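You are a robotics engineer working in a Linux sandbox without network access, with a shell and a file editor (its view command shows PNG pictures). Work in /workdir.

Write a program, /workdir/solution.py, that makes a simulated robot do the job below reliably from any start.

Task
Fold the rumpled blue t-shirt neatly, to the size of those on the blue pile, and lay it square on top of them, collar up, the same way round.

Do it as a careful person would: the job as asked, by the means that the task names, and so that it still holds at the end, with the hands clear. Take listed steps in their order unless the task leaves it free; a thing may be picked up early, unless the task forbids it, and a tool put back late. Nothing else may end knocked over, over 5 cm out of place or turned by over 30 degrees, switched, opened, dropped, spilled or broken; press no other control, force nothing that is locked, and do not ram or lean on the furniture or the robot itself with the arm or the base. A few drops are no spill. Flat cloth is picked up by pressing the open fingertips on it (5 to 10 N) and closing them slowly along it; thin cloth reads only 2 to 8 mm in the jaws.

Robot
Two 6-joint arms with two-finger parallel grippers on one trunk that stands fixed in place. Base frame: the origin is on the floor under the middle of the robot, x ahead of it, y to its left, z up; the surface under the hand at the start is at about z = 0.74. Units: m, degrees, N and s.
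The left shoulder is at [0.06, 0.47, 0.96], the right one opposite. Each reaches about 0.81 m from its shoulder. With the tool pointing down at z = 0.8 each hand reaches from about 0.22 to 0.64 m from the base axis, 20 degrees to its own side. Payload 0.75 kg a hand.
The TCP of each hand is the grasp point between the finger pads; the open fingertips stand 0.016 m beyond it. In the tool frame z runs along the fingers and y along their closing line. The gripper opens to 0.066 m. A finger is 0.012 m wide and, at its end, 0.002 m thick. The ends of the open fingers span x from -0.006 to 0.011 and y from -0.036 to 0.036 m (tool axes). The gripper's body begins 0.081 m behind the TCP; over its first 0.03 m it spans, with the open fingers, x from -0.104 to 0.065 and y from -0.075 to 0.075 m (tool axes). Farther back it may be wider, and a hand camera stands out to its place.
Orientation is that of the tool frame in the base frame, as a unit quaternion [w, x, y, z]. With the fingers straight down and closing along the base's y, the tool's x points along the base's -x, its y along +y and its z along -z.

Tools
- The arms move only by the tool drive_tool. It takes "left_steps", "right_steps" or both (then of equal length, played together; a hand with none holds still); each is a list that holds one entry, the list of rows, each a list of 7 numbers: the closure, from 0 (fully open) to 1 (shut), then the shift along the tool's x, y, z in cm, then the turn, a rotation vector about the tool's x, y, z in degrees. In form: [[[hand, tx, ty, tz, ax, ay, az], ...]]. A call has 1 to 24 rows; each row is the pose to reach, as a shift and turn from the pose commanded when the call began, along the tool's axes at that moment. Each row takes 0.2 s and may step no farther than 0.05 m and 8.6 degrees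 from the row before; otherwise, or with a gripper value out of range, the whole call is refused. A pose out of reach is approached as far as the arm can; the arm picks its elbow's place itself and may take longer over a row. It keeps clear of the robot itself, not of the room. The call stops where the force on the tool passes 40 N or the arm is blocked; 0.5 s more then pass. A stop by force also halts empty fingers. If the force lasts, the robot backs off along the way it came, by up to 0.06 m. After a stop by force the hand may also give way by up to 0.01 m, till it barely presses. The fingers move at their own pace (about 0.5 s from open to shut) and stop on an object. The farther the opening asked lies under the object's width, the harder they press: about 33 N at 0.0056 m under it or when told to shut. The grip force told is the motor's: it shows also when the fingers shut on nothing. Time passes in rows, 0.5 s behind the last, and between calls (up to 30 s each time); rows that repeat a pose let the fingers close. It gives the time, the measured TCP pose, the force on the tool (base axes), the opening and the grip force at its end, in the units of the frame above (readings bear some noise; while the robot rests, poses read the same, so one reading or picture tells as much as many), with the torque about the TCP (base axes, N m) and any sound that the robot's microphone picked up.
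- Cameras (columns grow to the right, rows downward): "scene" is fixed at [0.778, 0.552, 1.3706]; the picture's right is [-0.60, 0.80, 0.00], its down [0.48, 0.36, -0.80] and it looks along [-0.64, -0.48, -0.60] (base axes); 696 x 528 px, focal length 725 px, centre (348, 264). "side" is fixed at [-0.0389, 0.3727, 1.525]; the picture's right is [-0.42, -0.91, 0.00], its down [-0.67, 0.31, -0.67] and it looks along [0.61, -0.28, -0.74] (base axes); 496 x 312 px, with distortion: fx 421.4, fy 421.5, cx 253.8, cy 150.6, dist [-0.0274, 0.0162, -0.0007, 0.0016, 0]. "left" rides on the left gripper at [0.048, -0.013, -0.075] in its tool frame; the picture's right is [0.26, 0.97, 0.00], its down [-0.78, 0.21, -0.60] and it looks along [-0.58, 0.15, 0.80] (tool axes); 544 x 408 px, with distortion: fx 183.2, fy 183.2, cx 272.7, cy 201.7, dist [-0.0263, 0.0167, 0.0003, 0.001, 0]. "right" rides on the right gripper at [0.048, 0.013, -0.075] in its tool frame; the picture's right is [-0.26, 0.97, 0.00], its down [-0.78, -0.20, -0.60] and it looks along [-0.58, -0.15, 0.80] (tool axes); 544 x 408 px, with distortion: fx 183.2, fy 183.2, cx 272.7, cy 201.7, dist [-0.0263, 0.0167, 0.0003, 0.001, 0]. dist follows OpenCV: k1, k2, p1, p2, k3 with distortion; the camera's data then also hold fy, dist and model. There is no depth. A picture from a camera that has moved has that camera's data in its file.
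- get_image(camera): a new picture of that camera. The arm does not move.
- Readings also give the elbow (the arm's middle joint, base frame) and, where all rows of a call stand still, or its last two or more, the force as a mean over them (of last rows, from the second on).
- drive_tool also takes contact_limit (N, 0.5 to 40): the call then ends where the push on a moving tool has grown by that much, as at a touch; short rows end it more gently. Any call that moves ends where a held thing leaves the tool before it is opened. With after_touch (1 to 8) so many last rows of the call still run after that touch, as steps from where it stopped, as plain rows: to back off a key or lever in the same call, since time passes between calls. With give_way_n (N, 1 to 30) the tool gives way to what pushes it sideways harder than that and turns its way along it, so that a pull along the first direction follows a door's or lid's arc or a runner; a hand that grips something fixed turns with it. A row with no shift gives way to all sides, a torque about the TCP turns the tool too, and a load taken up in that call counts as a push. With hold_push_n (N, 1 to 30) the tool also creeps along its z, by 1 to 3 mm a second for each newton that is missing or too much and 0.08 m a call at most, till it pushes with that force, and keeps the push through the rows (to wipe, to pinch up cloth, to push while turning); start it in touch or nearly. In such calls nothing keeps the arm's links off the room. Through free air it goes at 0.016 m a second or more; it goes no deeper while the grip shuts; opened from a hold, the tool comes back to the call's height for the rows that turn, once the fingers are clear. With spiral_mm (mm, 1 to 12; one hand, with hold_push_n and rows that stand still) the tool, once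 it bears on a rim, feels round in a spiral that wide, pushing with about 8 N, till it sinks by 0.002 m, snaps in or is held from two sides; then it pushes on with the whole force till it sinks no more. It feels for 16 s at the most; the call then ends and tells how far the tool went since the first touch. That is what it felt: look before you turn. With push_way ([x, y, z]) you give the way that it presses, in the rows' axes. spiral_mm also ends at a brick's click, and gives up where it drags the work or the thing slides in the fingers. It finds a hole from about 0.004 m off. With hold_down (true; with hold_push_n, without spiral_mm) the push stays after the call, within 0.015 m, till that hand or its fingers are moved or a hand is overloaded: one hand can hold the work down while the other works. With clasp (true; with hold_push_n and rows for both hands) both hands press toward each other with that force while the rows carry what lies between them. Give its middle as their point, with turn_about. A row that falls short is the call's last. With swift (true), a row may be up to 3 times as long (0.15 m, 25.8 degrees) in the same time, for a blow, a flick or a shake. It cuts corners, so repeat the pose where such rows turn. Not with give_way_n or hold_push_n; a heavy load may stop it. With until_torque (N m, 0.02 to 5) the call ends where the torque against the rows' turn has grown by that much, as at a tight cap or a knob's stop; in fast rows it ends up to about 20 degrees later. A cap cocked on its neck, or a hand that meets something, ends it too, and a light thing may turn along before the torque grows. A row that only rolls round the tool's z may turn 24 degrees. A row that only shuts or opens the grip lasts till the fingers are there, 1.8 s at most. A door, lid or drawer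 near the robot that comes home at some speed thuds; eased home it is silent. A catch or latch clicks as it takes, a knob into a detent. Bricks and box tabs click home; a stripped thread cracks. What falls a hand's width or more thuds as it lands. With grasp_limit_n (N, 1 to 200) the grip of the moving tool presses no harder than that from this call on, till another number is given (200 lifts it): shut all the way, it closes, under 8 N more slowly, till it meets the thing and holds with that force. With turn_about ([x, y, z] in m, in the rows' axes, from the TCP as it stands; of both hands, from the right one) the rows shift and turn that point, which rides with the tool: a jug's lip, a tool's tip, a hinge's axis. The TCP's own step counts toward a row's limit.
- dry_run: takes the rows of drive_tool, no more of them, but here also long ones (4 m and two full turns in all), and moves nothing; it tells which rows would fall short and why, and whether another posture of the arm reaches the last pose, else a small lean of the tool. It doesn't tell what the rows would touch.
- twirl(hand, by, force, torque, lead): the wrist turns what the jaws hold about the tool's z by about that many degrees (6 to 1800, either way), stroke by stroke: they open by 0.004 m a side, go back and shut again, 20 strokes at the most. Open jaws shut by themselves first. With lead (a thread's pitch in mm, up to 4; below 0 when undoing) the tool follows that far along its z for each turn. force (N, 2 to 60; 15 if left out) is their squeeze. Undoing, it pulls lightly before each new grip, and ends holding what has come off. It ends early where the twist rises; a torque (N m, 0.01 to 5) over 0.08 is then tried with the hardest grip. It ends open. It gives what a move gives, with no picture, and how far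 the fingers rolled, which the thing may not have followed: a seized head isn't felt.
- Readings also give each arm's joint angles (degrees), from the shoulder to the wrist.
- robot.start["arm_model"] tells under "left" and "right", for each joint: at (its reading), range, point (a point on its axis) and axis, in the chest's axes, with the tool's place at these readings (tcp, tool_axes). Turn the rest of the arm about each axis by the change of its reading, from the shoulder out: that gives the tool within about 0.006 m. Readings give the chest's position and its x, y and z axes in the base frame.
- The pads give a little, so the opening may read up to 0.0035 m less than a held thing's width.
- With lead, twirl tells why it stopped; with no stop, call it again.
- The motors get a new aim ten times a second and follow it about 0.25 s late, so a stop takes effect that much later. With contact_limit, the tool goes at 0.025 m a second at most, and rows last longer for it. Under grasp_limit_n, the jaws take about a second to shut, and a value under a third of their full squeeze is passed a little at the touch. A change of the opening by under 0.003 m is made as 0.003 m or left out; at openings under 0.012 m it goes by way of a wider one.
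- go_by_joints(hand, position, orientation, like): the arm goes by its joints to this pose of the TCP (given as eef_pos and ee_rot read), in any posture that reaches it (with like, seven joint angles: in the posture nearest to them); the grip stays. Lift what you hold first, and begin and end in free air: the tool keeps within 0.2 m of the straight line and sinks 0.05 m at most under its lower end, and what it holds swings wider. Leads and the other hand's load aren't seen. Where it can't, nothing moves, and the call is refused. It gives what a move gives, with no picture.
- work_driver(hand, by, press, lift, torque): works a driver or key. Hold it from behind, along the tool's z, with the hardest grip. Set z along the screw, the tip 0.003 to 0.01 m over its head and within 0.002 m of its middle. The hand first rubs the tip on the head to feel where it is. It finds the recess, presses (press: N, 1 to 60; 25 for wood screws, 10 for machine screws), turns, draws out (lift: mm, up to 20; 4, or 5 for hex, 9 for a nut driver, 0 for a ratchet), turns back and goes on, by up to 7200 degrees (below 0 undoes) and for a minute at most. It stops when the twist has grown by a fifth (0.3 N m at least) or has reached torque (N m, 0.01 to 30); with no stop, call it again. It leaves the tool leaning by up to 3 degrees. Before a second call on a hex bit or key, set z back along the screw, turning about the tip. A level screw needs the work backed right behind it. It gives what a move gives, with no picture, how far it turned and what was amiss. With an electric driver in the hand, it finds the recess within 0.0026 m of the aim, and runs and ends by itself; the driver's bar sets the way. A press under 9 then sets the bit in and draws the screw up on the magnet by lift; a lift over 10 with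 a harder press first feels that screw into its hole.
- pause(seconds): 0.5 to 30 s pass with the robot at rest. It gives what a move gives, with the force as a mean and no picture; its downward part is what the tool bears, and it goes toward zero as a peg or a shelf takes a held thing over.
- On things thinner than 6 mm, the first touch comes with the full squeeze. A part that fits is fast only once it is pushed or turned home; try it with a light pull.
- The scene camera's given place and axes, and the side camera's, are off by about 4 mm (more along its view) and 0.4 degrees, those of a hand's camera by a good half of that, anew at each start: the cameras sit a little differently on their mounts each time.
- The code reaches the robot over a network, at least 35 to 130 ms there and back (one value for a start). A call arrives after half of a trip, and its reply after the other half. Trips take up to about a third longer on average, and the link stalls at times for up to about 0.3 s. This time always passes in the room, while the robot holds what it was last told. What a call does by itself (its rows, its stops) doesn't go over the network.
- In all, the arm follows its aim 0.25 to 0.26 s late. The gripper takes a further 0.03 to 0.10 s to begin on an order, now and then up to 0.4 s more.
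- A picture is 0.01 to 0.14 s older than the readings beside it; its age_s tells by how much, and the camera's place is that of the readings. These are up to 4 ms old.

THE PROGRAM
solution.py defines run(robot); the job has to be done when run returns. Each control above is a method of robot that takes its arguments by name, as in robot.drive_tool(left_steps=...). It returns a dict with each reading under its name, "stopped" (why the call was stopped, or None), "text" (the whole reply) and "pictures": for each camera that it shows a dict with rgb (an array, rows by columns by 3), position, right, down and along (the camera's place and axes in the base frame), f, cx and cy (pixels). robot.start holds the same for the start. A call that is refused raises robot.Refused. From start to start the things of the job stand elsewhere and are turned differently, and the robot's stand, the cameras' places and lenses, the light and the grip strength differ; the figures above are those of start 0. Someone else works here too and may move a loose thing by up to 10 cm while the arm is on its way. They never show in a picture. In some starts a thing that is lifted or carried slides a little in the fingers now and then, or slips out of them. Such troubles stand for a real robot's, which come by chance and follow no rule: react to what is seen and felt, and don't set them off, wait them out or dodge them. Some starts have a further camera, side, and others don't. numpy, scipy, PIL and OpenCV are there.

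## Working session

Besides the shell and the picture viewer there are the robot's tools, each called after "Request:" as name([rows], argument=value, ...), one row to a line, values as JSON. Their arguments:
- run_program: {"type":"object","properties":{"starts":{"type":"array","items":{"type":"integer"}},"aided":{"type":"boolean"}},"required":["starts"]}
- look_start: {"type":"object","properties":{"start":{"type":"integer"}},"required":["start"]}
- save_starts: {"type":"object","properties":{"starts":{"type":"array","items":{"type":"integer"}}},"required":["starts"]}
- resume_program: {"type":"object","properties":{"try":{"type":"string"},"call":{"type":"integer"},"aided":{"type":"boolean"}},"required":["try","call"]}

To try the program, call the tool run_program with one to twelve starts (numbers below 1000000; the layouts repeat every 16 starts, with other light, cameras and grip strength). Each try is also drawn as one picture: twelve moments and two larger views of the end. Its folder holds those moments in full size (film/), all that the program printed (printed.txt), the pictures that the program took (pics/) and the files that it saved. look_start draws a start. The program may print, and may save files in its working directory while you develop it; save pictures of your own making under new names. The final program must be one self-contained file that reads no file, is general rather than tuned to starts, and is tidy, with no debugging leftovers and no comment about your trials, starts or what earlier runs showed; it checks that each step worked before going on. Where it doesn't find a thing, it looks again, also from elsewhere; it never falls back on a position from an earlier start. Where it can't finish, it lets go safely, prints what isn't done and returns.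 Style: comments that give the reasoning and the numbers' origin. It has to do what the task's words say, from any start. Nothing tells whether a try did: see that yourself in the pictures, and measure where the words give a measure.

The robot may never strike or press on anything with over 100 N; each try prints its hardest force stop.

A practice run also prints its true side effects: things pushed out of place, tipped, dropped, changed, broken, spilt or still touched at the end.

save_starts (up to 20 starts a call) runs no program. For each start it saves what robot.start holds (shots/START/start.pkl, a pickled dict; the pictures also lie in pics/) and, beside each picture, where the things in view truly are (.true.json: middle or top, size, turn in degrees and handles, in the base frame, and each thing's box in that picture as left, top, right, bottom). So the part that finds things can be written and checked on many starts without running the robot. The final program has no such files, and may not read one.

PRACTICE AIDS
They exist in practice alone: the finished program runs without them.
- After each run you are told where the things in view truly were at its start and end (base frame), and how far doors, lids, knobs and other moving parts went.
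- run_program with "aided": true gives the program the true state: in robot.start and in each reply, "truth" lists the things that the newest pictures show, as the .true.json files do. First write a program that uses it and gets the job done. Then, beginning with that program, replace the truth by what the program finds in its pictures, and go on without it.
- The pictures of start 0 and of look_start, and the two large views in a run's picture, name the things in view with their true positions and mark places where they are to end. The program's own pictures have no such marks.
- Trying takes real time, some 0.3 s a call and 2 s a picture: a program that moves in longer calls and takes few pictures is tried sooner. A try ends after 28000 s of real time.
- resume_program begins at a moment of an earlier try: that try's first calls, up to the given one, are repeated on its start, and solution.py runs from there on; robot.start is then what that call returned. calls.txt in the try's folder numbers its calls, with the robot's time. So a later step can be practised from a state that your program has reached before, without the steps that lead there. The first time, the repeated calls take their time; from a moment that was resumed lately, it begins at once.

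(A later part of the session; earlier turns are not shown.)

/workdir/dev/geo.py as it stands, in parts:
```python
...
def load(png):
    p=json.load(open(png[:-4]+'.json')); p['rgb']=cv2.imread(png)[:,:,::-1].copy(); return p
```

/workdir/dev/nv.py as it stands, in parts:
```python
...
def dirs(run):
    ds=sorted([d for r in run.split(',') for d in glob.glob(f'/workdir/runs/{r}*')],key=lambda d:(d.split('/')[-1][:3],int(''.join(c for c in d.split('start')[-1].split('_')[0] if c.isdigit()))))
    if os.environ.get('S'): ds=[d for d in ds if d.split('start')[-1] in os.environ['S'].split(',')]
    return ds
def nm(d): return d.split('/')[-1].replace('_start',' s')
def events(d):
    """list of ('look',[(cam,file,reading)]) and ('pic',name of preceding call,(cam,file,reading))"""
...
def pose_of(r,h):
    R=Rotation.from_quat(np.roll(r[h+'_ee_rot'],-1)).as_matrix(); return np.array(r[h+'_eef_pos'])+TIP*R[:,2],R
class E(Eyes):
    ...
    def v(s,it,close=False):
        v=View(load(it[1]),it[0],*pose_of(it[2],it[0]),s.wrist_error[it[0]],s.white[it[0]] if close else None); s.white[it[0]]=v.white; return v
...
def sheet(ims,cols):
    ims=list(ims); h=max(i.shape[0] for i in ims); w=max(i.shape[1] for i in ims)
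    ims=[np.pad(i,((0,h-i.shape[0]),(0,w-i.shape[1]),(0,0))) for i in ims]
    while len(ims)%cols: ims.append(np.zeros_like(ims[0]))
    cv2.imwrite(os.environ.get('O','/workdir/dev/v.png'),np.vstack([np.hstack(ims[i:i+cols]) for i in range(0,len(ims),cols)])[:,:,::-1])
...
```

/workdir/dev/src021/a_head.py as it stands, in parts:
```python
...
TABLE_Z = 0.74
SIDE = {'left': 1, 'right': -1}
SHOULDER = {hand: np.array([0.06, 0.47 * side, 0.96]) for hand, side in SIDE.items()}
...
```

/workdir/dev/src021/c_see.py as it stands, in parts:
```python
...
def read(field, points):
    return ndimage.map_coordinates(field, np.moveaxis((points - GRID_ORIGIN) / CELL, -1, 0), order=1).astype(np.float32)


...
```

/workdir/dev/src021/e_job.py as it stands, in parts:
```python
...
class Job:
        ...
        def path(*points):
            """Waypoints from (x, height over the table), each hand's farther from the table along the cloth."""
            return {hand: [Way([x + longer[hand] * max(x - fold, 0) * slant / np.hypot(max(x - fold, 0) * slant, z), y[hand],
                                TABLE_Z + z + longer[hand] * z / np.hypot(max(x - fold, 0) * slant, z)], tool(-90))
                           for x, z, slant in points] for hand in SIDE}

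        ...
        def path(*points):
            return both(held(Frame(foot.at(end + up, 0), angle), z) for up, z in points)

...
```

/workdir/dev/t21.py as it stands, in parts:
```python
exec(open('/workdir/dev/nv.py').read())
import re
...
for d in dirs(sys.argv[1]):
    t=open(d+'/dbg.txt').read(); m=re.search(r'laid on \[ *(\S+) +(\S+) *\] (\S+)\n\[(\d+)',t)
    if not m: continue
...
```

```bash
cd /workdir && cat > dev/t22.py <<'EOF'
exec(open('/workdir/dev/nv.py').read())
# oblique views of the stack right after the lay (left camera not used): right camera, raw crops
ims=[]
for d in dirs(sys.argv[1]):
    t=open(d+'/dbg.txt').read()
    if 'laid on' not in t: continue
    fs=sorted(glob.glob(d+'/pics/*_side.png'))
    if len(fs)<2: continue
    im=load(fs[-1])['rgb']; h,w=im.shape[:2]; im=im.copy()
    b=(im[...,2].astype(int)-im[...,0]>40); lab,n=ndimage.label(b); k=np.argmax(np.bincount(lab.ravel())[1:])+1; v,u=np.nonzero(lab==k)
    c=im[max(v.min()-10,0):v.max()+10,max(u.min()-10,0):u.max()+10]; f=min(480/c.shape[1],400/c.shape[0]); c=cv2.resize(c,None,fx=f,fy=f,interpolation=cv2.INTER_CUBIC); cv2.putText(c,nm(d),(3,14),0,0.5,(255,0,0),1); ims.append(c)
sheet(ims,3)
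EOF
python dev/t22.py 021
```

```text
(no output)
```

View /workdir/dev/v.png

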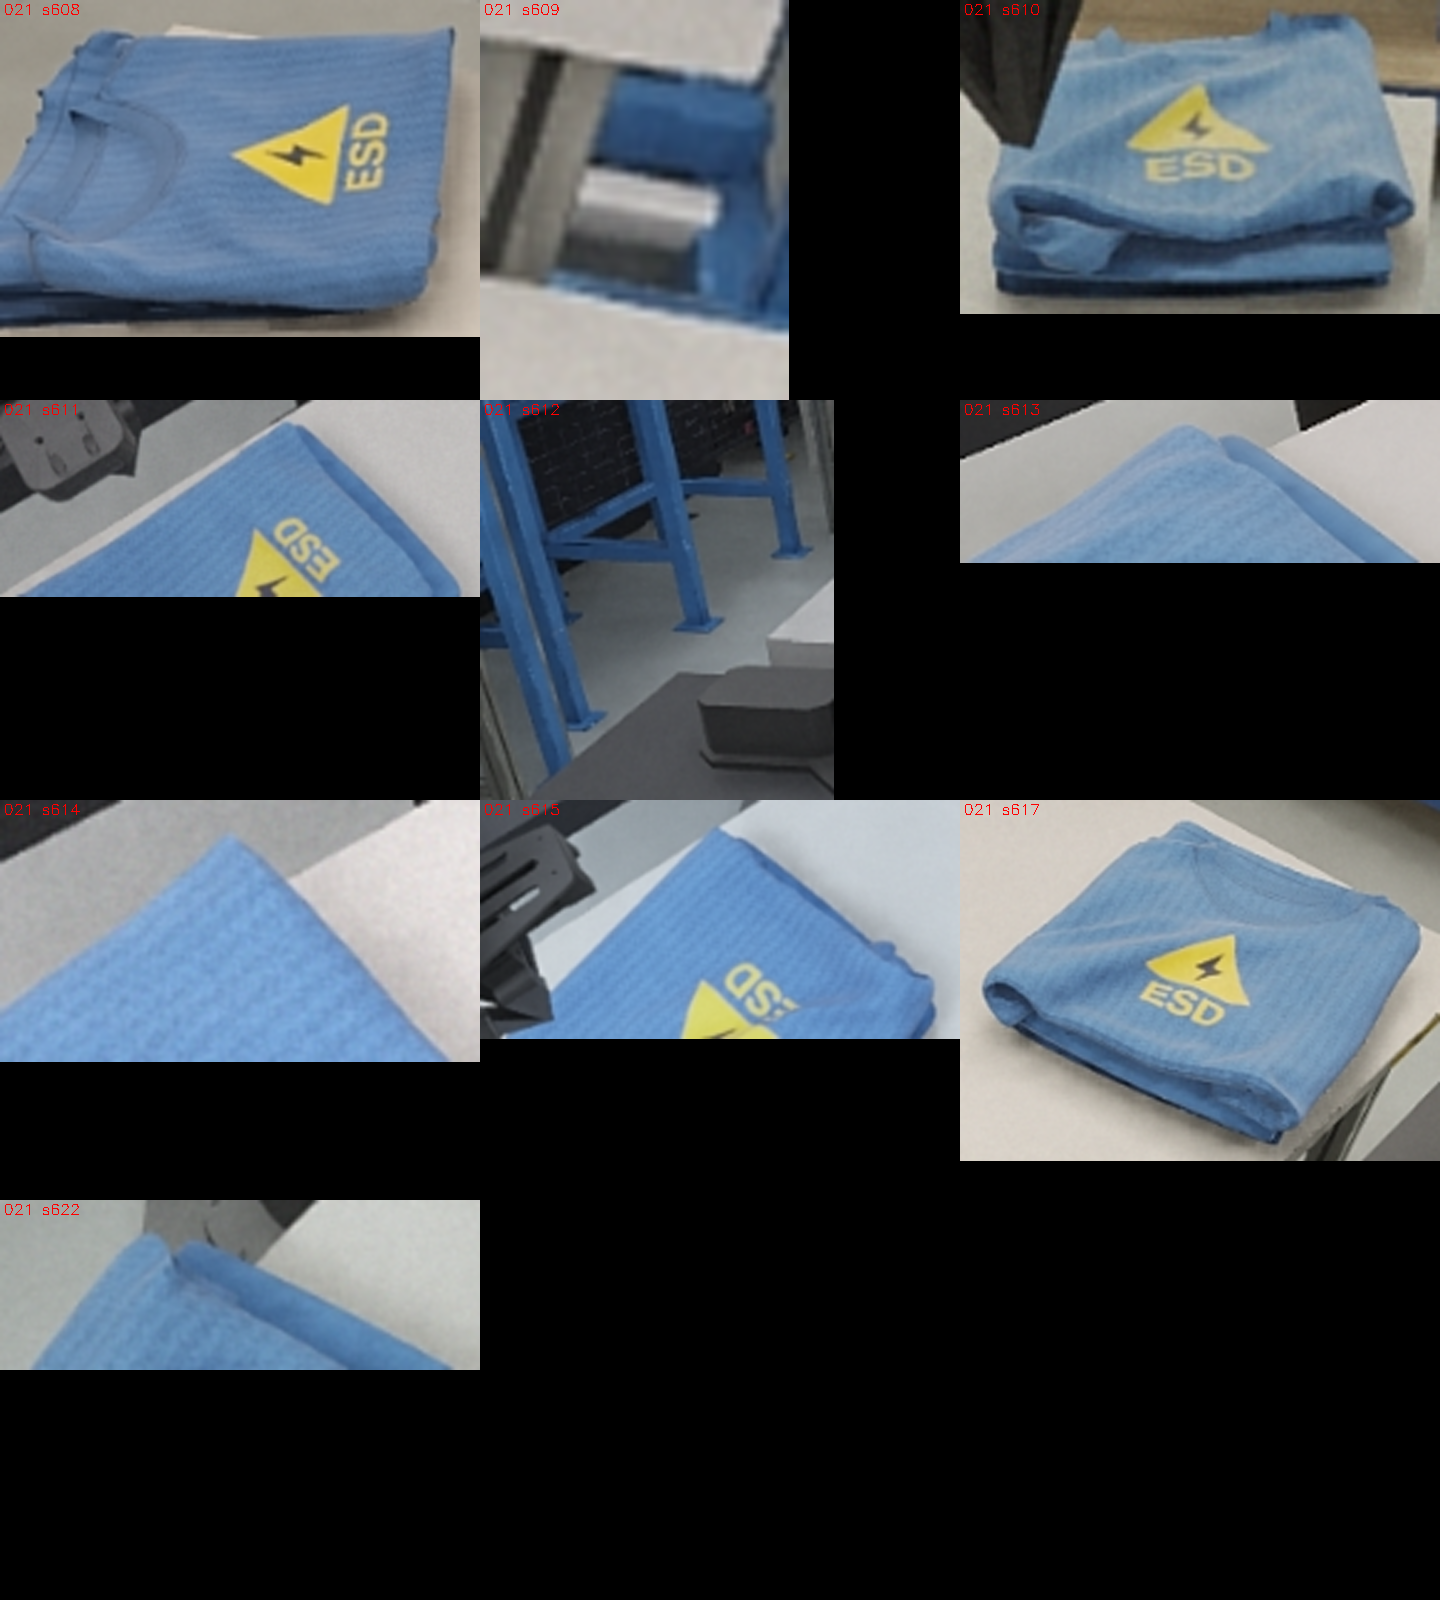

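```bash
cd /workdir && cat > dev/t23.py <<'EOF'
exec(open('/workdir/dev/nv.py').read())
# t23 RUN step cam:i,cam:i cols
ims=[]
for d in dirs(sys.argv[1]):
    for c in sys.argv[3].split(','):
        cam,i=c.split(':'); i=int(i)
        its=[it for k,g in events(d) if k==sys.argv[2] for it in g if it[0]==cam]
        if len(its)>i:
            im=load(its[i][1])['rgb'].copy(); f=int(os.environ.get('W',400))/im.shape[1]; im=cv2.resize(im,None,fx=f,fy=f,interpolation=cv2.INTER_AREA); cv2.putText(im,nm(d)+' '+c,(3,14),0,0.5,(255,0,0),1); ims.append(im)
        else: ims.append(np.zeros((10,10,3),np.uint8))
sheet(ims,int(sys.argv[4]))
EOF
S=608,611,612,622 python dev/t23.py 021 lay_on_pile right:0,scene:1,right:1,right:2,right:3 5
```

```text
(no output)
```

View /workdir/dev/v.png

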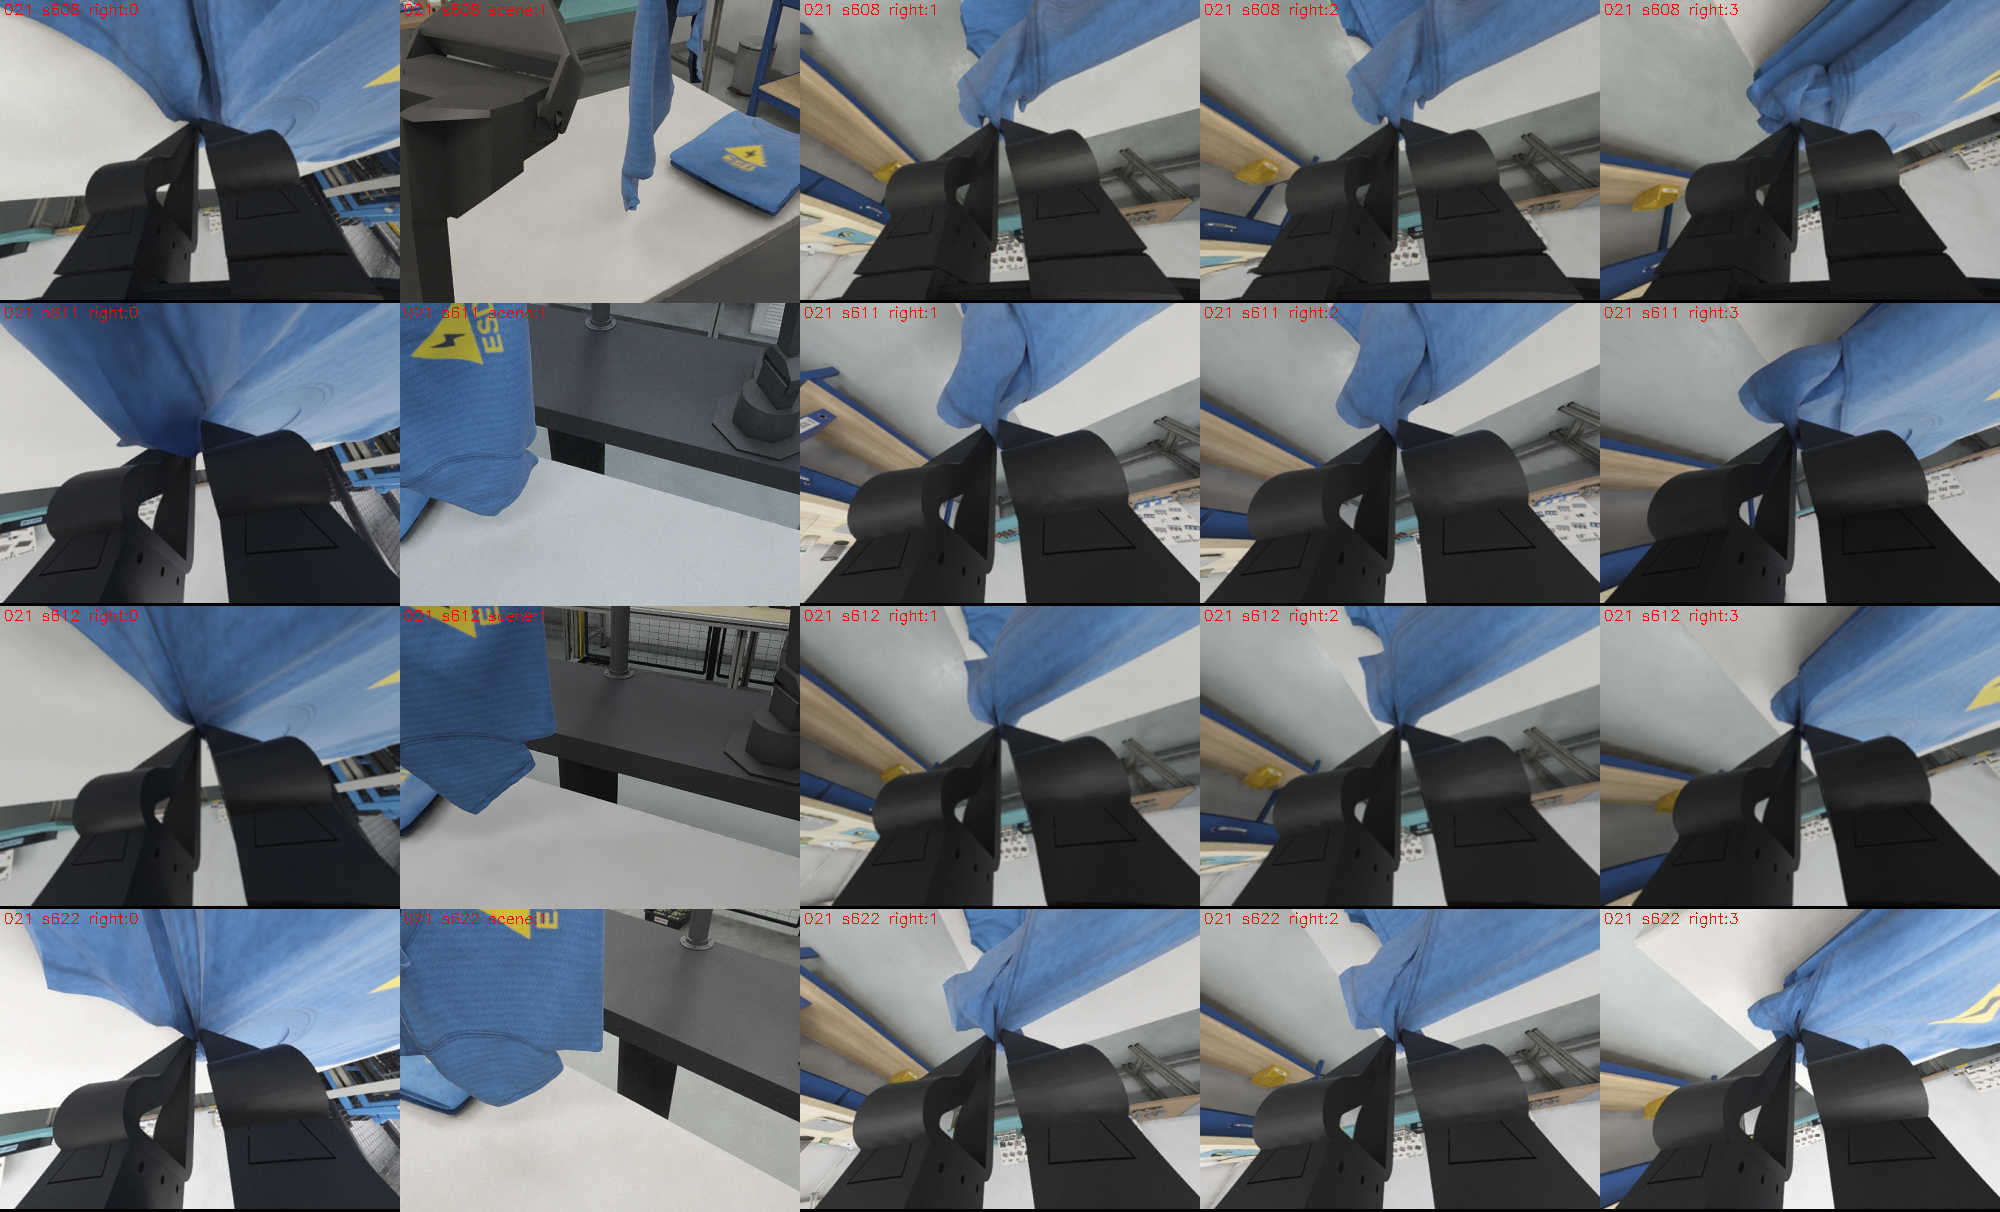

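```bash
cd /workdir && for f in runs/01[4-9]*/dbg.txt runs/02*/dbg.txt; do grep -H -B4 -m1 "SETBACK" $f | cut -c1-200 | sed 's/runs.//; s/.dbg.txt//' ; done; echo; grep -B14 -A3 "SETBACK" runs/021_start622/dbg.txt | cut -c1-200
```

```text
016_start208-    r [ 0.408 -0.011  1.182] off [ 3. -1. -3.] F[-2. -2. -6.] w0.0019 
016_start208-[40 fold_in_half t=66.9 real=975]  stopped in row 9 (left hand): the held thing left the tool; the comman
016_start208-    l [0.52  0.565 1.188] off [305.  56. 163.] F[-6. -1. -9.] w0.0 
016_start208-    r [ 0.255 -0.01   1.026] off [ 3. -2.  7.] F[4. 9. 6.] w0.0019 
016_start208:SETBACK the shirt has left the left hand
016_start209-    r [ 0.363 -0.14   1.078] off [  3.  -0. -22.] F[-1. -2. -7.] w0.0 
016_start209-[194 look t=298.6 real=3324]  
016_start209-    r [ 0.447 -0.14   1.173] off [-3. -0. -7.] F[-11. -10. -11.] w0.0 
016_start209-pile [ 0.507 -0.344] 0.0 score 0.5757688
016_start209:SETBACK the pile is not to be seen
016_start210-    r [ 0.51  -0.015  1.327] off [ 10.   5. -23.] F[ 2.  2. -4.] w0.0031 
016_start210-[36 fold_in_half t=58.1 real=898]  stopped in row 4 (left hand): the force on the tool passed its limit a
016_start210-    l [0.553 0.505 1.364] off [-17.   0. -36.] F[ 8.  0. 16.] w0.0026 
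016_start210-    r [ 0.525 -0.017  1.342] off [-45.   3.  -8.] F[-1. -0. -5.] w0.0031 
016_start210:SETBACK stopped in row 4 (left hand): the force on the tool passed its limit at 40 N (the readings are from after the stop); the commanded pose is now the measured one
016_start211-    r [ 0.503 -0.076  0.744] off [-0.  4.  8.] F[-4. -4.  3.] w0.0502 
016_start211-[15 shut t=12.5 real=111]  stopped in row 6 (right hand): the force on the tool passed its limit 
016_start211-    l [0.534 0.452 0.743] off [ 4. -5.  3.] F[-2. -1.  2.] w0.0251 
016_start211-    r [ 0.503 -0.076  0.741] off [0. 4. 6.] F[-11.  -9.   0.] w0.0445 
016_start211:SETBACK stopped in row 6 (right hand): the force on the tool passed its limit at 40 N (the readings are from after the stop); the commanded pose is now the measured one
016_start212-    r [ 0.362 -0.139  1.077] off [  2.   1. -23.] F[-2. -0. -6.] w0.0 
016_start212-[202 look t=299.4 real=3402]  
016_start212-    r [ 0.447 -0.139  1.172] off [-3.  1. -8.] F[-12. -10. -11.] w0.0 
016_start212-pile [ 0.455 -0.366] -7.095 score 0.46631777
016_start212:SETBACK the pile is not to be seen
016_start213-[40 fold_in_half t=55.1 real=845]  
016_start213-    l [0.482 0.516 1.287] off [76. -1. 81.] F[3. 1. 6.] w0.0022 row 1 (row 1: joint 3 at its end (1 is at the shoulder); short by 0.008 m and 2.
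016_start213-   !! slack fold_in_half left [0.472 0.515 1.282] 0.1
016_start213-    r [ 0.455 -0.008  1.21 ] off [52.  6. 18.] F[-0. -0. -7.] w0.0022 
016_start213:SETBACK the left hand does not reach its place
016_start215-    r [ 0.359 -0.142  1.094] off [-1. -2. -6.] F[-7. -8. -7.] w0.0 
016_start215-[209 look t=320.9 real=3395]  
016_start215-    r [ 0.447 -0.14   1.173] off [-3.  0. -7.] F[-11. -10. -10.] w0.0 
016_start215-pile [ 0.492 -0.266] -48.102 score 0.5919249
016_start215:SETBACK the pile is not to be seen
016_start217-    r [ 0.416 -0.126  0.745] off [ 3.  5. 10.] F[3. 3. 4.] w0.0505 
016_start217-[15 shut t=12.7 real=118]  stopped in row 6 (right hand): the force on the tool passed its limit 
016_start217-    l [0.584 0.376 0.742] off [ 1. -7.  2.] F[-3.  0.  3.] w0.0252 
016_start217-    r [ 0.417 -0.125  0.74 ] off [3. 6. 5.] F[ 2.  2. -1.] w0.0447 
016_start217:SETBACK stopped in row 6 (right hand): the force on the tool passed its limit at 40 N (the readings are from after the stop); the commanded pose is now the measured one
016_start218-[37 fold_in_half t=62.2 real=889]  
016_start218-    l [0.523 0.471 1.413] off [-76.   0.  13.] F[0. 1. 4.] w0.0033 row 1 (row 1: joint 3 at its end (1 is at the shoulder); short by 0.007 m and 1.
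016_start218-   !! slack fold_in_half left [0.527 0.47  1.413] -0.4
016_start218-    r [ 0.533 -0.059  1.359] off [-65.  -4.   9.] F[2. 2. 6.] w0.002 
016_start218:SETBACK the left hand does not reach its place
016_start220-    r [ 0.433 -0.107  0.743] off [ 4.  7. 10.] F[-3. -2. 10.] w0.0061 
016_start220-[16 spread_out t=19.1 real=300]  stopped in row 3 (left hand): the held thing left the tool; the comman
016_start220-    l [0.652 0.373 0.824] off [ -3.   1. -25.] F[-3.  0. -1.] w0.0 
016_start220-    r [ 0.428 -0.109  0.82 ] off [ -5.  -2. -23.] F[4. 4. 1.] w0.0055 
016_start220:SETBACK the shirt has left the left hand
016_start221-    r [ 0.363 -0.137  1.079] off [  3.   3. -21.] F[ 1. -1. -6.] w0.0 
016_start221-[191 look t=303.1 real=3254]  
016_start221-    r [ 0.448 -0.14   1.175] off [-2. -0. -5.] F[-11. -12. -11.] w0.0 
016_start221-pile [ 0.512 -0.341] -0.5 score 0.5225431
016_start221:SETBACK the pile is not to be seen
016_start223-    r [ 0.529 -0.008  1.262] off [  4.   1. -18.] F[-3. -3. -7.] w0.0029 
016_start223-[39 fold_in_half t=61.5 real=959]  stopped in row 6 (left hand): the arm was blocked; the commanded pose 
016_start223-    l [0.486 0.527 1.257] off [79. 10. 53.] F[-1. -1. -4.] w0.0029 
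016_start223-    r [ 0.409 -0.012  1.174] off [  3.  -2. -14.] F[-2. -4. -3.] w0.0026 
016_start223:SETBACK stopped in row 6 (left hand): the arm was blocked; the commanded pose is now the measured one
017_start305-    r [ 0.358 -0.141  1.093] off [-2. -1. -7.] F[-8. -9. -8.] w0.0 
017_start305-[109 look t=180.3 real=1408]  
017_start305-    r [ 0.447 -0.139  1.171] off [-3.  1. -9.] F[-11. -10. -11.] w0.0 
017_start305-pile [ 0.501 -0.364] -43.527 score 0.81329226
017_start305:SETBACK the pile has not slid to its place
017_start318-[80 push t=131.8 real=1416]  
017_start318-    r [ 0.586 -0.573  0.764] off [-1.  1. -1.] F[ 6. -2.  4.] w0.0 
017_start318-[81 push t=134.0 real=1419]  stopped in row 8 (right hand): the force on the tool passed its limit 
017_start318-    r [ 0.534 -0.569  0.743] off [ 93. -62.  -8.] F[-15.   4.   2.] w0.0 
017_start318:SETBACK stopped in row 8 (right hand): the force on the tool passed its limit at 40 N (the readings are from after the stop); the commanded pose is now the measured one
017_start319-    r [ 0.389 -0.432  1.283] off [ 1.  1. -2.] F[-2.  0.  1.] w0.007 
017_start319-[151 lay_on_pile t=233.8 real=2720]  stopped in row 6 (right hand): the held thing left the tool; the comma
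017_start319-    l [ 0.403 -0.147  1.197] off [ -0.  -3. -14.] F[ 4. -8.  5.] w0.0032 
017_start319-    r [ 0.473 -0.406  1.194] off [ 0. -1. -3.] F[ -8.  -2. -10.] w0.0 
017_start319:SETBACK the shirt has left the right hand
018_start404-[81 push t=127.3 real=1056]  
018_start404-    r [ 0.508 -0.598  0.762] off [ 2.  2. -3.] F[ 4. -1.  2.] w0.0 
018_start404-[82 push t=130.2 real=1059]  stopped in row 12 (right hand): the force on the tool passed its limit
018_start404-    r [ 0.442 -0.562  0.744] off [ 54. -47.  -9.] F[-9.  4.  3.] w0.0 
018_start404:SETBACK stopped in row 12 (right hand): the force on the tool passed its limit at 40 N (the readings are from after the stop); the commanded pose is now the measured one
018_start405-    r [ 0.361 -0.141  1.094] off [ 1. -1. -6.] F[ -9. -10. -10.] w0.0 
018_start405-[189 look t=279.0 real=2585]  
018_start405-    r [ 0.448 -0.136  1.173] off [-2.  4. -7.] F[-13. -11. -11.] w0.0 
018_start405-pile [ 0.52  -0.258] -46.0 score 0.39021397
018_start405:SETBACK the pile is not to be seen
018_start409-   !! slack pinch right [0.58  0.119 0.83 ] -13.9
018_start409-[110 pinch t=181.7 real=1541]  
018_start409-    r [0.565 0.088 0.845] off [-15. -31.  15.] F[6. 7. 2.] w0.0469 row 1 (row 1: joint 2 at its end (1 is at the shoulder); short by 0.039 m and 5.
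018_start409-   !! slack pinch right [0.58  0.119 0.83 ] -13.9
018_start409:SETBACK the right hand does not reach its place
018_start413-   !! slack pinch right [0.62  0.086 0.831] -10.8
018_start413-[94 pinch t=154.5 real=1224]  
018_start413-    r [0.603 0.064 0.842] off [-17. -22.  11.] F[6. 6. 2.] w0.0466 row 1 (row 1: joint 2 at its end (1 is at the shoulder); short by 0.032 m and 4.
018_start413-   !! slack pinch right [0.62  0.086 0.831] -10.8
018_start413:SETBACK the right hand does not reach its place
018_start414-[72 push t=113.1 real=1069]  
018_start414-    r [ 0.572 -0.598  0.763] off [-2.  0. -2.] F[ 5. -2.  3.] w0.0 
018_start414-[73 push t=115.9 real=1074]  stopped in row 12 (right hand): the force on the tool passed its limit
018_start414-    r [ 0.491 -0.567  0.744] off [ 75. -63.  -8.] F[-12.   4.   3.] w0.0 
018_start414:SETBACK stopped in row 12 (right hand): the force on the tool passed its limit at 40 N (the readings are from after the stop); the commanded pose is now the measured one
019_start513-    r [0.605 0.018 0.815] off [ -8.  -3. -15.] F[-11. -10.   4.] w0.0555 
019_start513-[154 pinch t=245.7 real=2142]  
019_start513-    r [0.606 0.019 0.761] off [ -7.  -3. -14.] F[-11. -12.   6.] w0.0555 
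019_start513-pinch right [0.613 0.021] shift [-0.    -0.006] agree 0.23657644
019_start513:SETBACK the shirt does not lie where it was seen
019_start517-[197 look t=295.1 real=2455]  
019_start517-    r [ 0.448 -0.14   1.174] off [-2. -0. -6.] F[-12. -11. -13.] w0.0 
019_start517-pile [ 0.459 -0.416] -5.5 score 0.40157506
019_start517-push None goal [ 0.464 -0.349] 1.5 limit inf
019_start517:SETBACK the pile has not slid to its place
021_start618-    l [0.407 0.33  1.113] off [  7.  -0. -17.] F[ 0. -0. -6.] w0.0 
021_start618-[25 look t=41.2 real=646]  
021_start618-    l [0.359 0.167 1.075] off [-1.  7. -5.] F[-8.  8. -6.] w0.0 
021_start618-neckline [ 0.547 -0.086] -82.5 0.391237
021_start618:SETBACK the collar has not come to lie open
021_start621-    r [ 0.434 -0.484  1.28 ] off [ 1.  1. -5.] F[-10.   2. -19.] w0.0029 
021_start621-[191 lay_on_pile t=287.4 real=2930]  stopped in row 5 (left hand): the held thing left the tool; the comman
021_start621-    l [ 0.409 -0.155  1.203] off [-7. -6. -9.] F[-2.  3. -2.] w0.0 
021_start621-    r [ 0.514 -0.462  1.192] off [-3. -3. -8.] F[ 2.  0. -2.] w0.0029 
021_start621:SETBACK the shirt has left the left hand
021_start622-[81 push t=135.1 real=1255]  
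021_start622-    r [ 0.618 -0.371  0.74 ] off [ -5.   3. -20.] F[24.  5. -2.] w0.0 
021_start622-[82 push t=136.3 real=1257]  stopped in row 4 (right hand): the force on the tool passed its limit 
021_start622-    r [ 0.631 -0.37   0.74 ] off [ -28.   -5. -140.] F[-8. -3.  0.] w0.0 
021_start622:SETBACK stopped in row 4 (right hand): the force on the tool passed its limit at 40 N (the readings are from after the stop); the commanded pose is now the measured one

[75 look t=125.9 real=1219]  
    r [ 0.359 -0.144  1.094] off [-1. -4. -6.] F[ -9. -10.  -9.] w0.0 
[77 look t=127.3 real=1222]  
    r [ 0.446 -0.14   1.172] off [-4.  0. -8.] F[-12. -11. -12.] w0.0 
pile [ 0.495 -0.298] -59.962 score 0.8280448
push (array([0.1  , 0.137]), array([ 0., -1.]), 0.039999999999999994) goal [ 0.465 -0.315] -79.0 limit -0.142
[79 push t=130.6 real=1227]  
    r [ 0.691 -0.294  0.87 ] off [ -7.   2. -10.] F[-21.  -7.  -3.] w0.0 
[80 push t=132.4 real=1230]  
    r [ 0.69  -0.295  0.755] off [ -8.   1. -10.] F[-22.  -6.   3.] w0.0 
[81 push t=135.1 real=1255]  
    r [ 0.618 -0.371  0.74 ] off [ -5.   3. -20.] F[24.  5. -2.] w0.0 
[82 push t=136.3 real=1257]  stopped in row 4 (right hand): the force on the tool passed its limit 
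    r [ 0.631 -0.37   0.74 ] off [ -28.   -5. -140.] F[-8. -3.  0.] w0.0 
SETBACK stopped in row 4 (right hand): the force on the tool passed its limit at 40 N (the readings are from after the stop); the commanded pose is now the measured one
[83 release t=138.2 real=1259]  
    r [ 0.627 -0.371  0.835] off [ -4.  -1. -20.] F[-4. -1. -5.] w0.03 
[84 look t=139.0 real=1261] go_by_joints 
```

```bash
cd /workdir && cat > dev/t24.py <<'EOF'
exec(open('/workdir/dev/nv.py').read())
import re
for d in dirs(sys.argv[1]):
    if not os.path.exists(d+'/log.pkl'): continue
    lg=pickle.load(open(d+'/log.pkl','rb')); o=[]
    for step in('spread_out','fold_in_half','hang_by_foot','lay_on_pile'):
        r=[x for x in lg if x[1]==step and 'left_gripper_width' in x[2]]
        if not r: continue
        W=np.array([[x[2][h+'_gripper_width'] for h in SIDE] for x in r[1:]])*1000
        if len(W): o.append(step[:4]+' L %.1f-%.1f R %.1f-%.1f'%(W[:,0].max(),W[:,0].min(),W[:,1].max(),W[:,1].min()))
    s=' | '.join(o)
    if any(float(x)>=6 for x in re.findall(r'\d+\.\d',s)) or '-0.0' in s: print(nm(d),s)
EOF
python dev/t24.py 016,017,018,019,021
cat > dev/t25.py <<'EOF'
exec(open('/workdir/dev/nv.py').read())
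rows=[]
for d in dirs(sys.argv[1]):
    lg=pickle.load(open(d+'/log.pkl','rb')); P=[x for x in lg if x[1]=='push']
    for a,b in zip(P,P[1:]):
        pa,pb=pose_of(a[2],'right')[0],pose_of(b[2],'right')[0]
        if b[0]==a[0]+1 and pa[2]<0.79 and b[3]['right'][0][2]<0.79 and np.linalg.norm(pa[:2]-pb[:2])>0.03:
            ra,rb=(np.linalg.norm(p[:2]-SHOULDER['right'][:2]) for p in(pa,pb))
            rows.append((ra,rb-ra,pa[2]-a[3]['right'][0][2],pb[2]-b[3]['right'][0][2],pb[2]-TABLE_Z,np.linalg.norm(b[2]['right_contact_force'])))
R=np.array(rows); print(len(R))
for lo,hi in((0,.35),(.35,.45),(.45,.55),(.55,.6),(.6,.7)):
    for sg,(a,b) in(('in',(-1,-.02)),('across',(-.02,.02)),('out',(.02,1))):
        m=(R[:,0]>=lo)&(R[:,0]<hi)&(R[:,1]>=a)&(R[:,1]<b)
        if m.any(): print(lo,hi,sg,m.sum(),'lag before %.0f after %.0f  z end %.0f min %.0f max %.0f  F %.0f max %.0f'%(1000*R[m,2].mean(),1000*R[m,3].mean(),1000*R[m,4].mean(),1000*R[m,4].min(),1000*R[m,4].max(),R[m,5].mean(),R[m,5].max()))
EOF
python dev/t25.py 019,021
```

```text
016 s208 spre L 3.0-3.0 R 1.9-1.9 | fold L 2.7-0.0 R 1.9-1.9
016 s209 spre L 3.0-3.0 R 3.2-3.2 | fold L 3.2-3.2 R 3.1-2.9 | hang L 3.4-3.2 R 3.2-3.2 | lay_ L 3.2-0.0 R 29.6-6.6
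016 s212 spre L 3.7-3.7 R 2.7-2.7 | fold L 2.5-2.2 R 2.7-2.7 | hang L 3.7-3.0 R 4.3-3.2 | lay_ L 2.2-0.0 R 30.5-4.5
016 s215 spre L 2.7-2.7 R 2.7-2.7 | fold L 2.0-2.0 R 2.7-2.7 | hang L 3.5-3.1 R 4.3-3.1 | lay_ L 2.0-0.0 R 30.4-7.4
016 s221 spre L 3.2-3.0 R 3.6-3.4 | fold L 2.3-2.3 R 3.4-3.0 | hang L 3.2-3.2 R 3.2-3.2 | lay_ L 4.0-0.0 R 30.0-4.9
017 s304 spre L 3.0-3.0 R 5.5-3.2 | fold L 2.3-2.1 R 3.2-2.9 | hang L 3.2-3.2 R 3.2-3.2 | lay_ L 3.6-0.0 R 30.0-6.1
017 s305 spre L 2.4-2.4 R 3.2-2.8 | fold L 2.4-2.1 R 2.8-2.8 | hang L 3.2-3.2 R 3.2-3.2 | lay_ L 2.1-0.0 R 30.4-4.2
017 s306 spre L 3.7-3.7 R 3.7-3.4 | fold L 2.2-2.2 R 3.4-3.1 | hang L 3.4-3.1 R 4.0-3.7 | lay_ L 4.7-0.0 R 30.1-6.2
017 s307 spre L 3.3-3.0 R 3.0-3.0 | fold L 2.3-2.3 R 3.0-2.6 | hang L 5.0-4.3 R 5.0-4.0 | lay_ L 3.3-0.0 R 29.7-5.6
017 s308 spre L 2.5-2.3 R 2.9-2.5 | fold L 2.3-2.2 R 2.5-2.3 | hang L 4.0-2.3 R 4.3-1.4 | lay_ L 3.4-0.0 R 30.4-4.3
017 s310 spre L 3.0-3.0 R 4.0-3.6 | fold L 3.2-3.2 R 3.6-3.0 | hang L 4.6-2.5 R 3.8-2.3 | lay_ L 2.1-0.0 R 30.6-3.4
017 s312 spre L 2.2-2.2 R 3.8-3.2 | fold L 2.3-2.2 R 3.2-2.9 | hang L 4.1-3.8 R 4.1-3.8 | lay_ L 5.0-0.0 R 30.4-3.4
017 s314 spre L 3.0-3.0 R 3.8-3.5 | fold L 2.2-1.9 R 3.5-2.7 | hang L 3.5-2.4 R 3.8-3.2 | lay_ L 5.1-0.0 R 30.0-5.1
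017 s315 spre L 2.2-2.2 R 2.4-2.2 | fold L 1.9-1.9 R 2.4-2.2 | hang L 4.3-2.6 R 3.8-3.1 | lay_ L 3.4-0.0 R 30.5-3.6
017 s316 spre L 2.4-2.4 R 2.2-2.2 | fold L 1.9-1.9 R 2.2-1.9 | hang L 3.6-3.1 R 3.8-3.6 | lay_ L 2.2-0.0 R 30.5-3.6
017 s318 spre L 3.0-3.0 R 3.5-3.2 | fold L 2.0-2.0 R 3.0-3.0 | hang L 3.5-3.2 R 4.3-3.0 | lay_ L 3.2-0.0 R 29.7-3.7
017 s319 spre L 2.5-0.2 R 2.2-2.0 | fold L 2.3-2.0 R 2.2-2.0 | hang L 4.9-4.5 R 3.6-3.6 | lay_ L 3.4-3.2 R 7.4-0.0
018 s400 spre L 2.9-2.9 R 3.6-3.2 | fold L 2.8-2.6 R 3.2-2.9 | hang L 3.0-2.9 R 3.2-3.1 | lay_ L 4.5-0.0 R 30.1-4.1
018 s401 spre L 3.6-3.4 R 4.1-3.4 | fold L 1.9-1.9 R 3.4-2.9 | hang L 5.8-3.1 R 2.9-2.6 | lay_ L 4.8-0.0 R 30.5-3.6
018 s402 spre L 2.9-2.7 R 2.7-2.7 | fold L 1.8-1.6 R 2.7-2.6 | hang L 3.4-3.4 R 4.0-3.8 | lay_ L 2.2-0.0 R 30.1-3.0
018 s403 spre L 3.0-3.0 R 2.7-2.7 | fold L 2.4-2.4 R 2.7-2.7 | hang L 4.5-4.2 R 3.3-3.3 | lay_ L 3.3-0.0 R 30.0-2.1
018 s404 spre L 2.6-2.6 R 2.9-2.9 | fold L 3.1-3.1 R 2.9-2.9 | hang L 3.4-3.4 R 4.2-3.9 | lay_ L 3.9-0.0 R 29.6-4.7
018 s405 spre L 3.1-3.1 R 2.4-2.4 | fold L 2.0-2.0 R 2.4-2.0 | hang L 4.1-3.7 R 3.7-3.4 | lay_ L 4.8-0.0 R 29.9-2.7
018 s407 spre L 2.7-2.7 R 2.7-2.7 | fold L 2.3-2.2 R 2.7-2.6 | hang L 4.8-3.0 R 5.0-3.2 | lay_ L 1.9-0.0 R 29.8-4.8
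018 s409 spre L 2.4-2.4 R 3.4-3.4 | fold L 2.0-2.0 R 3.4-3.1 | hang L 3.4-3.1 R 3.7-3.7 | lay_ L 5.1-0.0 R 30.3-3.4
018 s410 spre L 2.9-2.9 R 2.3-2.0 | fold L 3.5-2.9 R 2.0-2.0 | hang L 3.5-3.2 R 3.8-3.5 | lay_ L 3.2-0.0 R 30.4-3.2
018 s413 spre L 2.7-2.7 R 3.4-3.4 | fold L 3.1-3.1 R 3.1-3.1 | hang L 4.4-3.1 R 3.7-3.1 | lay_ L 4.4-0.0 R 30.3-4.4
018 s414 spre L 2.6-2.4 R 2.2-2.0 | fold L 2.2-2.2 R 2.0-2.0 | hang L 3.7-3.4 R 2.8-2.8 | lay_ L 4.9-0.0 R 30.5-3.5
018 s415 spre L 2.9-2.9 R 2.2-2.2 | fold L 2.2-1.5 R 2.2-2.2 | hang L 2.2-2.2 R 3.3-3.3 | lay_ L 4.2-0.0 R 30.1-3.1
019 s512 spre L 3.0-3.0 R 2.0-2.0 | fold L 2.3-2.3 R 2.0-1.7 | hang L 3.6-3.3 R 4.0-3.3 | lay_ L 1.7-0.0 R 30.0-3.0
019 s513 spre L 3.0-3.0 R 3.0-3.0 | fold L 2.7-2.7 R 3.0-2.7 | hang L 7.2-3.8 R 4.2-3.4 | lay_ L 3.4-0.0 R 30.4-5.3
019 s514 spre L 2.3-2.3 R 2.7-2.7 | fold L 2.3-2.3 R 2.7-2.7 | hang L 3.1-2.7 R 3.5-3.1 | lay_ L 4.3-0.0 R 30.0-2.7
019 s515 spre L 3.0-3.0 R 2.9-2.9 | fold L 2.5-2.3 R 2.9-2.9 | hang L 3.4-2.9 R 4.6-3.6 | lay_ L 5.5-0.0 R 29.6-4.6
019 s517 spre L 2.7-2.6 R 3.1-2.7 | fold L 2.0-2.0 R 2.7-2.6 | hang L 3.2-3.2 R 3.4-3.2 | lay_ L 2.0-0.0 R 29.9-2.9
019 s518 spre L 2.2-1.8 R 4.0-3.6 | fold L 2.4-2.2 R 3.6-3.2 | hang L 3.8-3.2 R 4.0-3.4 | lay_ L 4.8-0.0 R 29.8-4.8
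019 s520 spre L 2.3-2.3 R 2.1-2.1 | fold L 2.3-2.3 R 2.1-1.9 | hang L 4.2-3.4 R 6.5-2.1 | lay_ L 2.1-0.0 R 29.8-2.7
019 s522 spre L 3.5-3.5 R 2.1-2.1 | fold L 3.2-3.2 R 2.1-1.8 | hang L 4.2-4.2 R 2.4-1.8 | lay_ L 3.2-0.0 R 29.7-2.8
019 s523 spre L 2.2-2.2 R 3.4-3.1 | fold L 2.4-2.3 R 3.1-3.0 | hang L 5.0-3.5 R 4.4-3.4 | lay_ L 3.5-0.0 R 30.2-4.2
019 s524 spre L 2.5-2.3 R 2.3-2.3 | fold L 2.2-2.0 R 2.3-2.1 | hang L 2.5-2.1 R 2.3-1.3 | lay_ L 2.0-0.0 R 30.2-4.0
019 s525 spre L 3.1-2.9 R 2.2-2.2 | fold L 2.9-2.4 R 2.2-2.2 | hang L 3.7-3.3 R 4.0-3.7 | lay_ L 2.2-0.0 R 29.9-2.9
019 s526 spre L 2.9-2.9 R 2.4-2.1 | fold L 2.2-2.1 R 2.2-2.1 | hang L 3.4-3.0 R 3.7-3.4 | lay_ L 3.4-0.0 R 29.9-2.9
021 s608 spre L 2.7-2.7 R 4.0-3.4 | fold L 2.9-2.9 R 3.4-3.0 | hang L 3.6-2.9 R 4.4-2.9 | lay_ L 3.6-0.0 R 30.0-3.0
021 s609 spre L 3.3-3.3 R 2.6-2.3 | fold L 2.3-2.3 R 2.3-2.3 | hang L 3.6-3.3 R 4.6-4.3 | lay_ L 3.6-0.0 R 30.0-4.0
021 s610 spre L 2.4-2.4 R 5.2-3.2 | fold L 2.2-2.0 R 3.2-2.8 | hang L 5.0-3.2 R 4.4-3.2 | lay_ L 4.0-0.0 R 30.0-4.0
021 s611 spre L 3.1-2.8 R 3.6-3.1 | fold L 2.2-2.2 R 3.1-2.8 | hang L 3.1-3.1 R 2.2-2.2 | lay_ L 2.5-0.0 R 30.2-3.1
021 s612 spre L 3.2-3.2 R 3.2-2.7 | fold L 2.1-2.1 R 2.7-2.7 | hang L 4.2-4.0 R 6.3-3.8 | lay_ L 3.4-0.0 R 30.4-3.4
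021 s613 spre L 3.1-2.9 R 3.2-2.9 | fold L 2.3-2.2 R 2.9-2.9 | hang L 3.4-3.2 R 3.4-3.2 | lay_ L 2.2-0.0 R 30.1-4.0
021 s614 spre L 3.0-2.8 R 2.2-2.0 | fold L 2.0-1.8 R 2.2-2.0 | hang L 4.6-3.2 R 3.2-3.2 | lay_ L 4.6-0.0 R 29.6-3.6
021 s615 spre L 2.6-2.6 R 5.6-3.3 | fold L 2.6-2.6 R 3.3-3.0 | hang L 3.3-3.3 R 4.3-4.0 | lay_ L 3.3-0.0 R 30.0-2.6
021 s617 spre L 3.2-3.2 R 3.6-3.4 | fold L 1.9-1.9 R 3.4-3.2 | hang L 3.6-3.1 R 4.8-4.3 | lay_ L 4.1-0.0 R 29.8-4.4
021 s621 spre L 2.9-2.9 R 3.2-3.2 | fold L 2.9-2.9 R 3.2-2.9 | hang L 4.8-3.8 R 5.8-3.5 | lay_ L 7.0-0.0 R 2.9-2.9
021 s622 spre L 3.3-3.3 R 2.6-2.6 | fold L 3.3-3.3 R 2.6-2.6 | hang L 3.3-3.3 R 4.4-4.1 | lay_ L 3.3-0.0 R 30.3-5.2
201
0 0.35 across 7 lag before 1 after -4  z end 4 min 3 max 6  F 7 max 9
0 0.35 out 54 lag before 2 after -3  z end 5 min 3 max 8  F 10 max 16
0.35 0.45 in 10 lag before -1 after -9  z end 2 min 1 max 4  F 12 max 14
0.35 0.45 across 4 lag before -1 after -8  z end 3 min -3 max 9  F 12 max 13
0.35 0.45 out 9 lag before 0 after -5  z end 5 min 3 max 6  F 11 max 13
0.45 0.55 in 16 lag before -4 after -12  z end 1 min -3 max 9  F 16 max 19
0.45 0.55 across 3 lag before -2 after -6  z end 6 min 5 max 7  F 15 max 18
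0.45 0.55 out 2 lag before -2 after -6  z end 6 min 5 max 6  F 14 max 17
0.55 0.6 in 20 lag before -8 after -9  z end 9 min 0 max 18  F 18 max 25
0.55 0.6 across 7 lag before -7 after -8  z end 9 min 4 max 14  F 13 max 22
0.6 0.7 in 62 lag before -9 after -12  z end 7 min -1 max 15  F 13 max 26
0.6 0.7 across 7 lag before -8 after -9  z end 9 min -1 max 14  F 14 max 27
```

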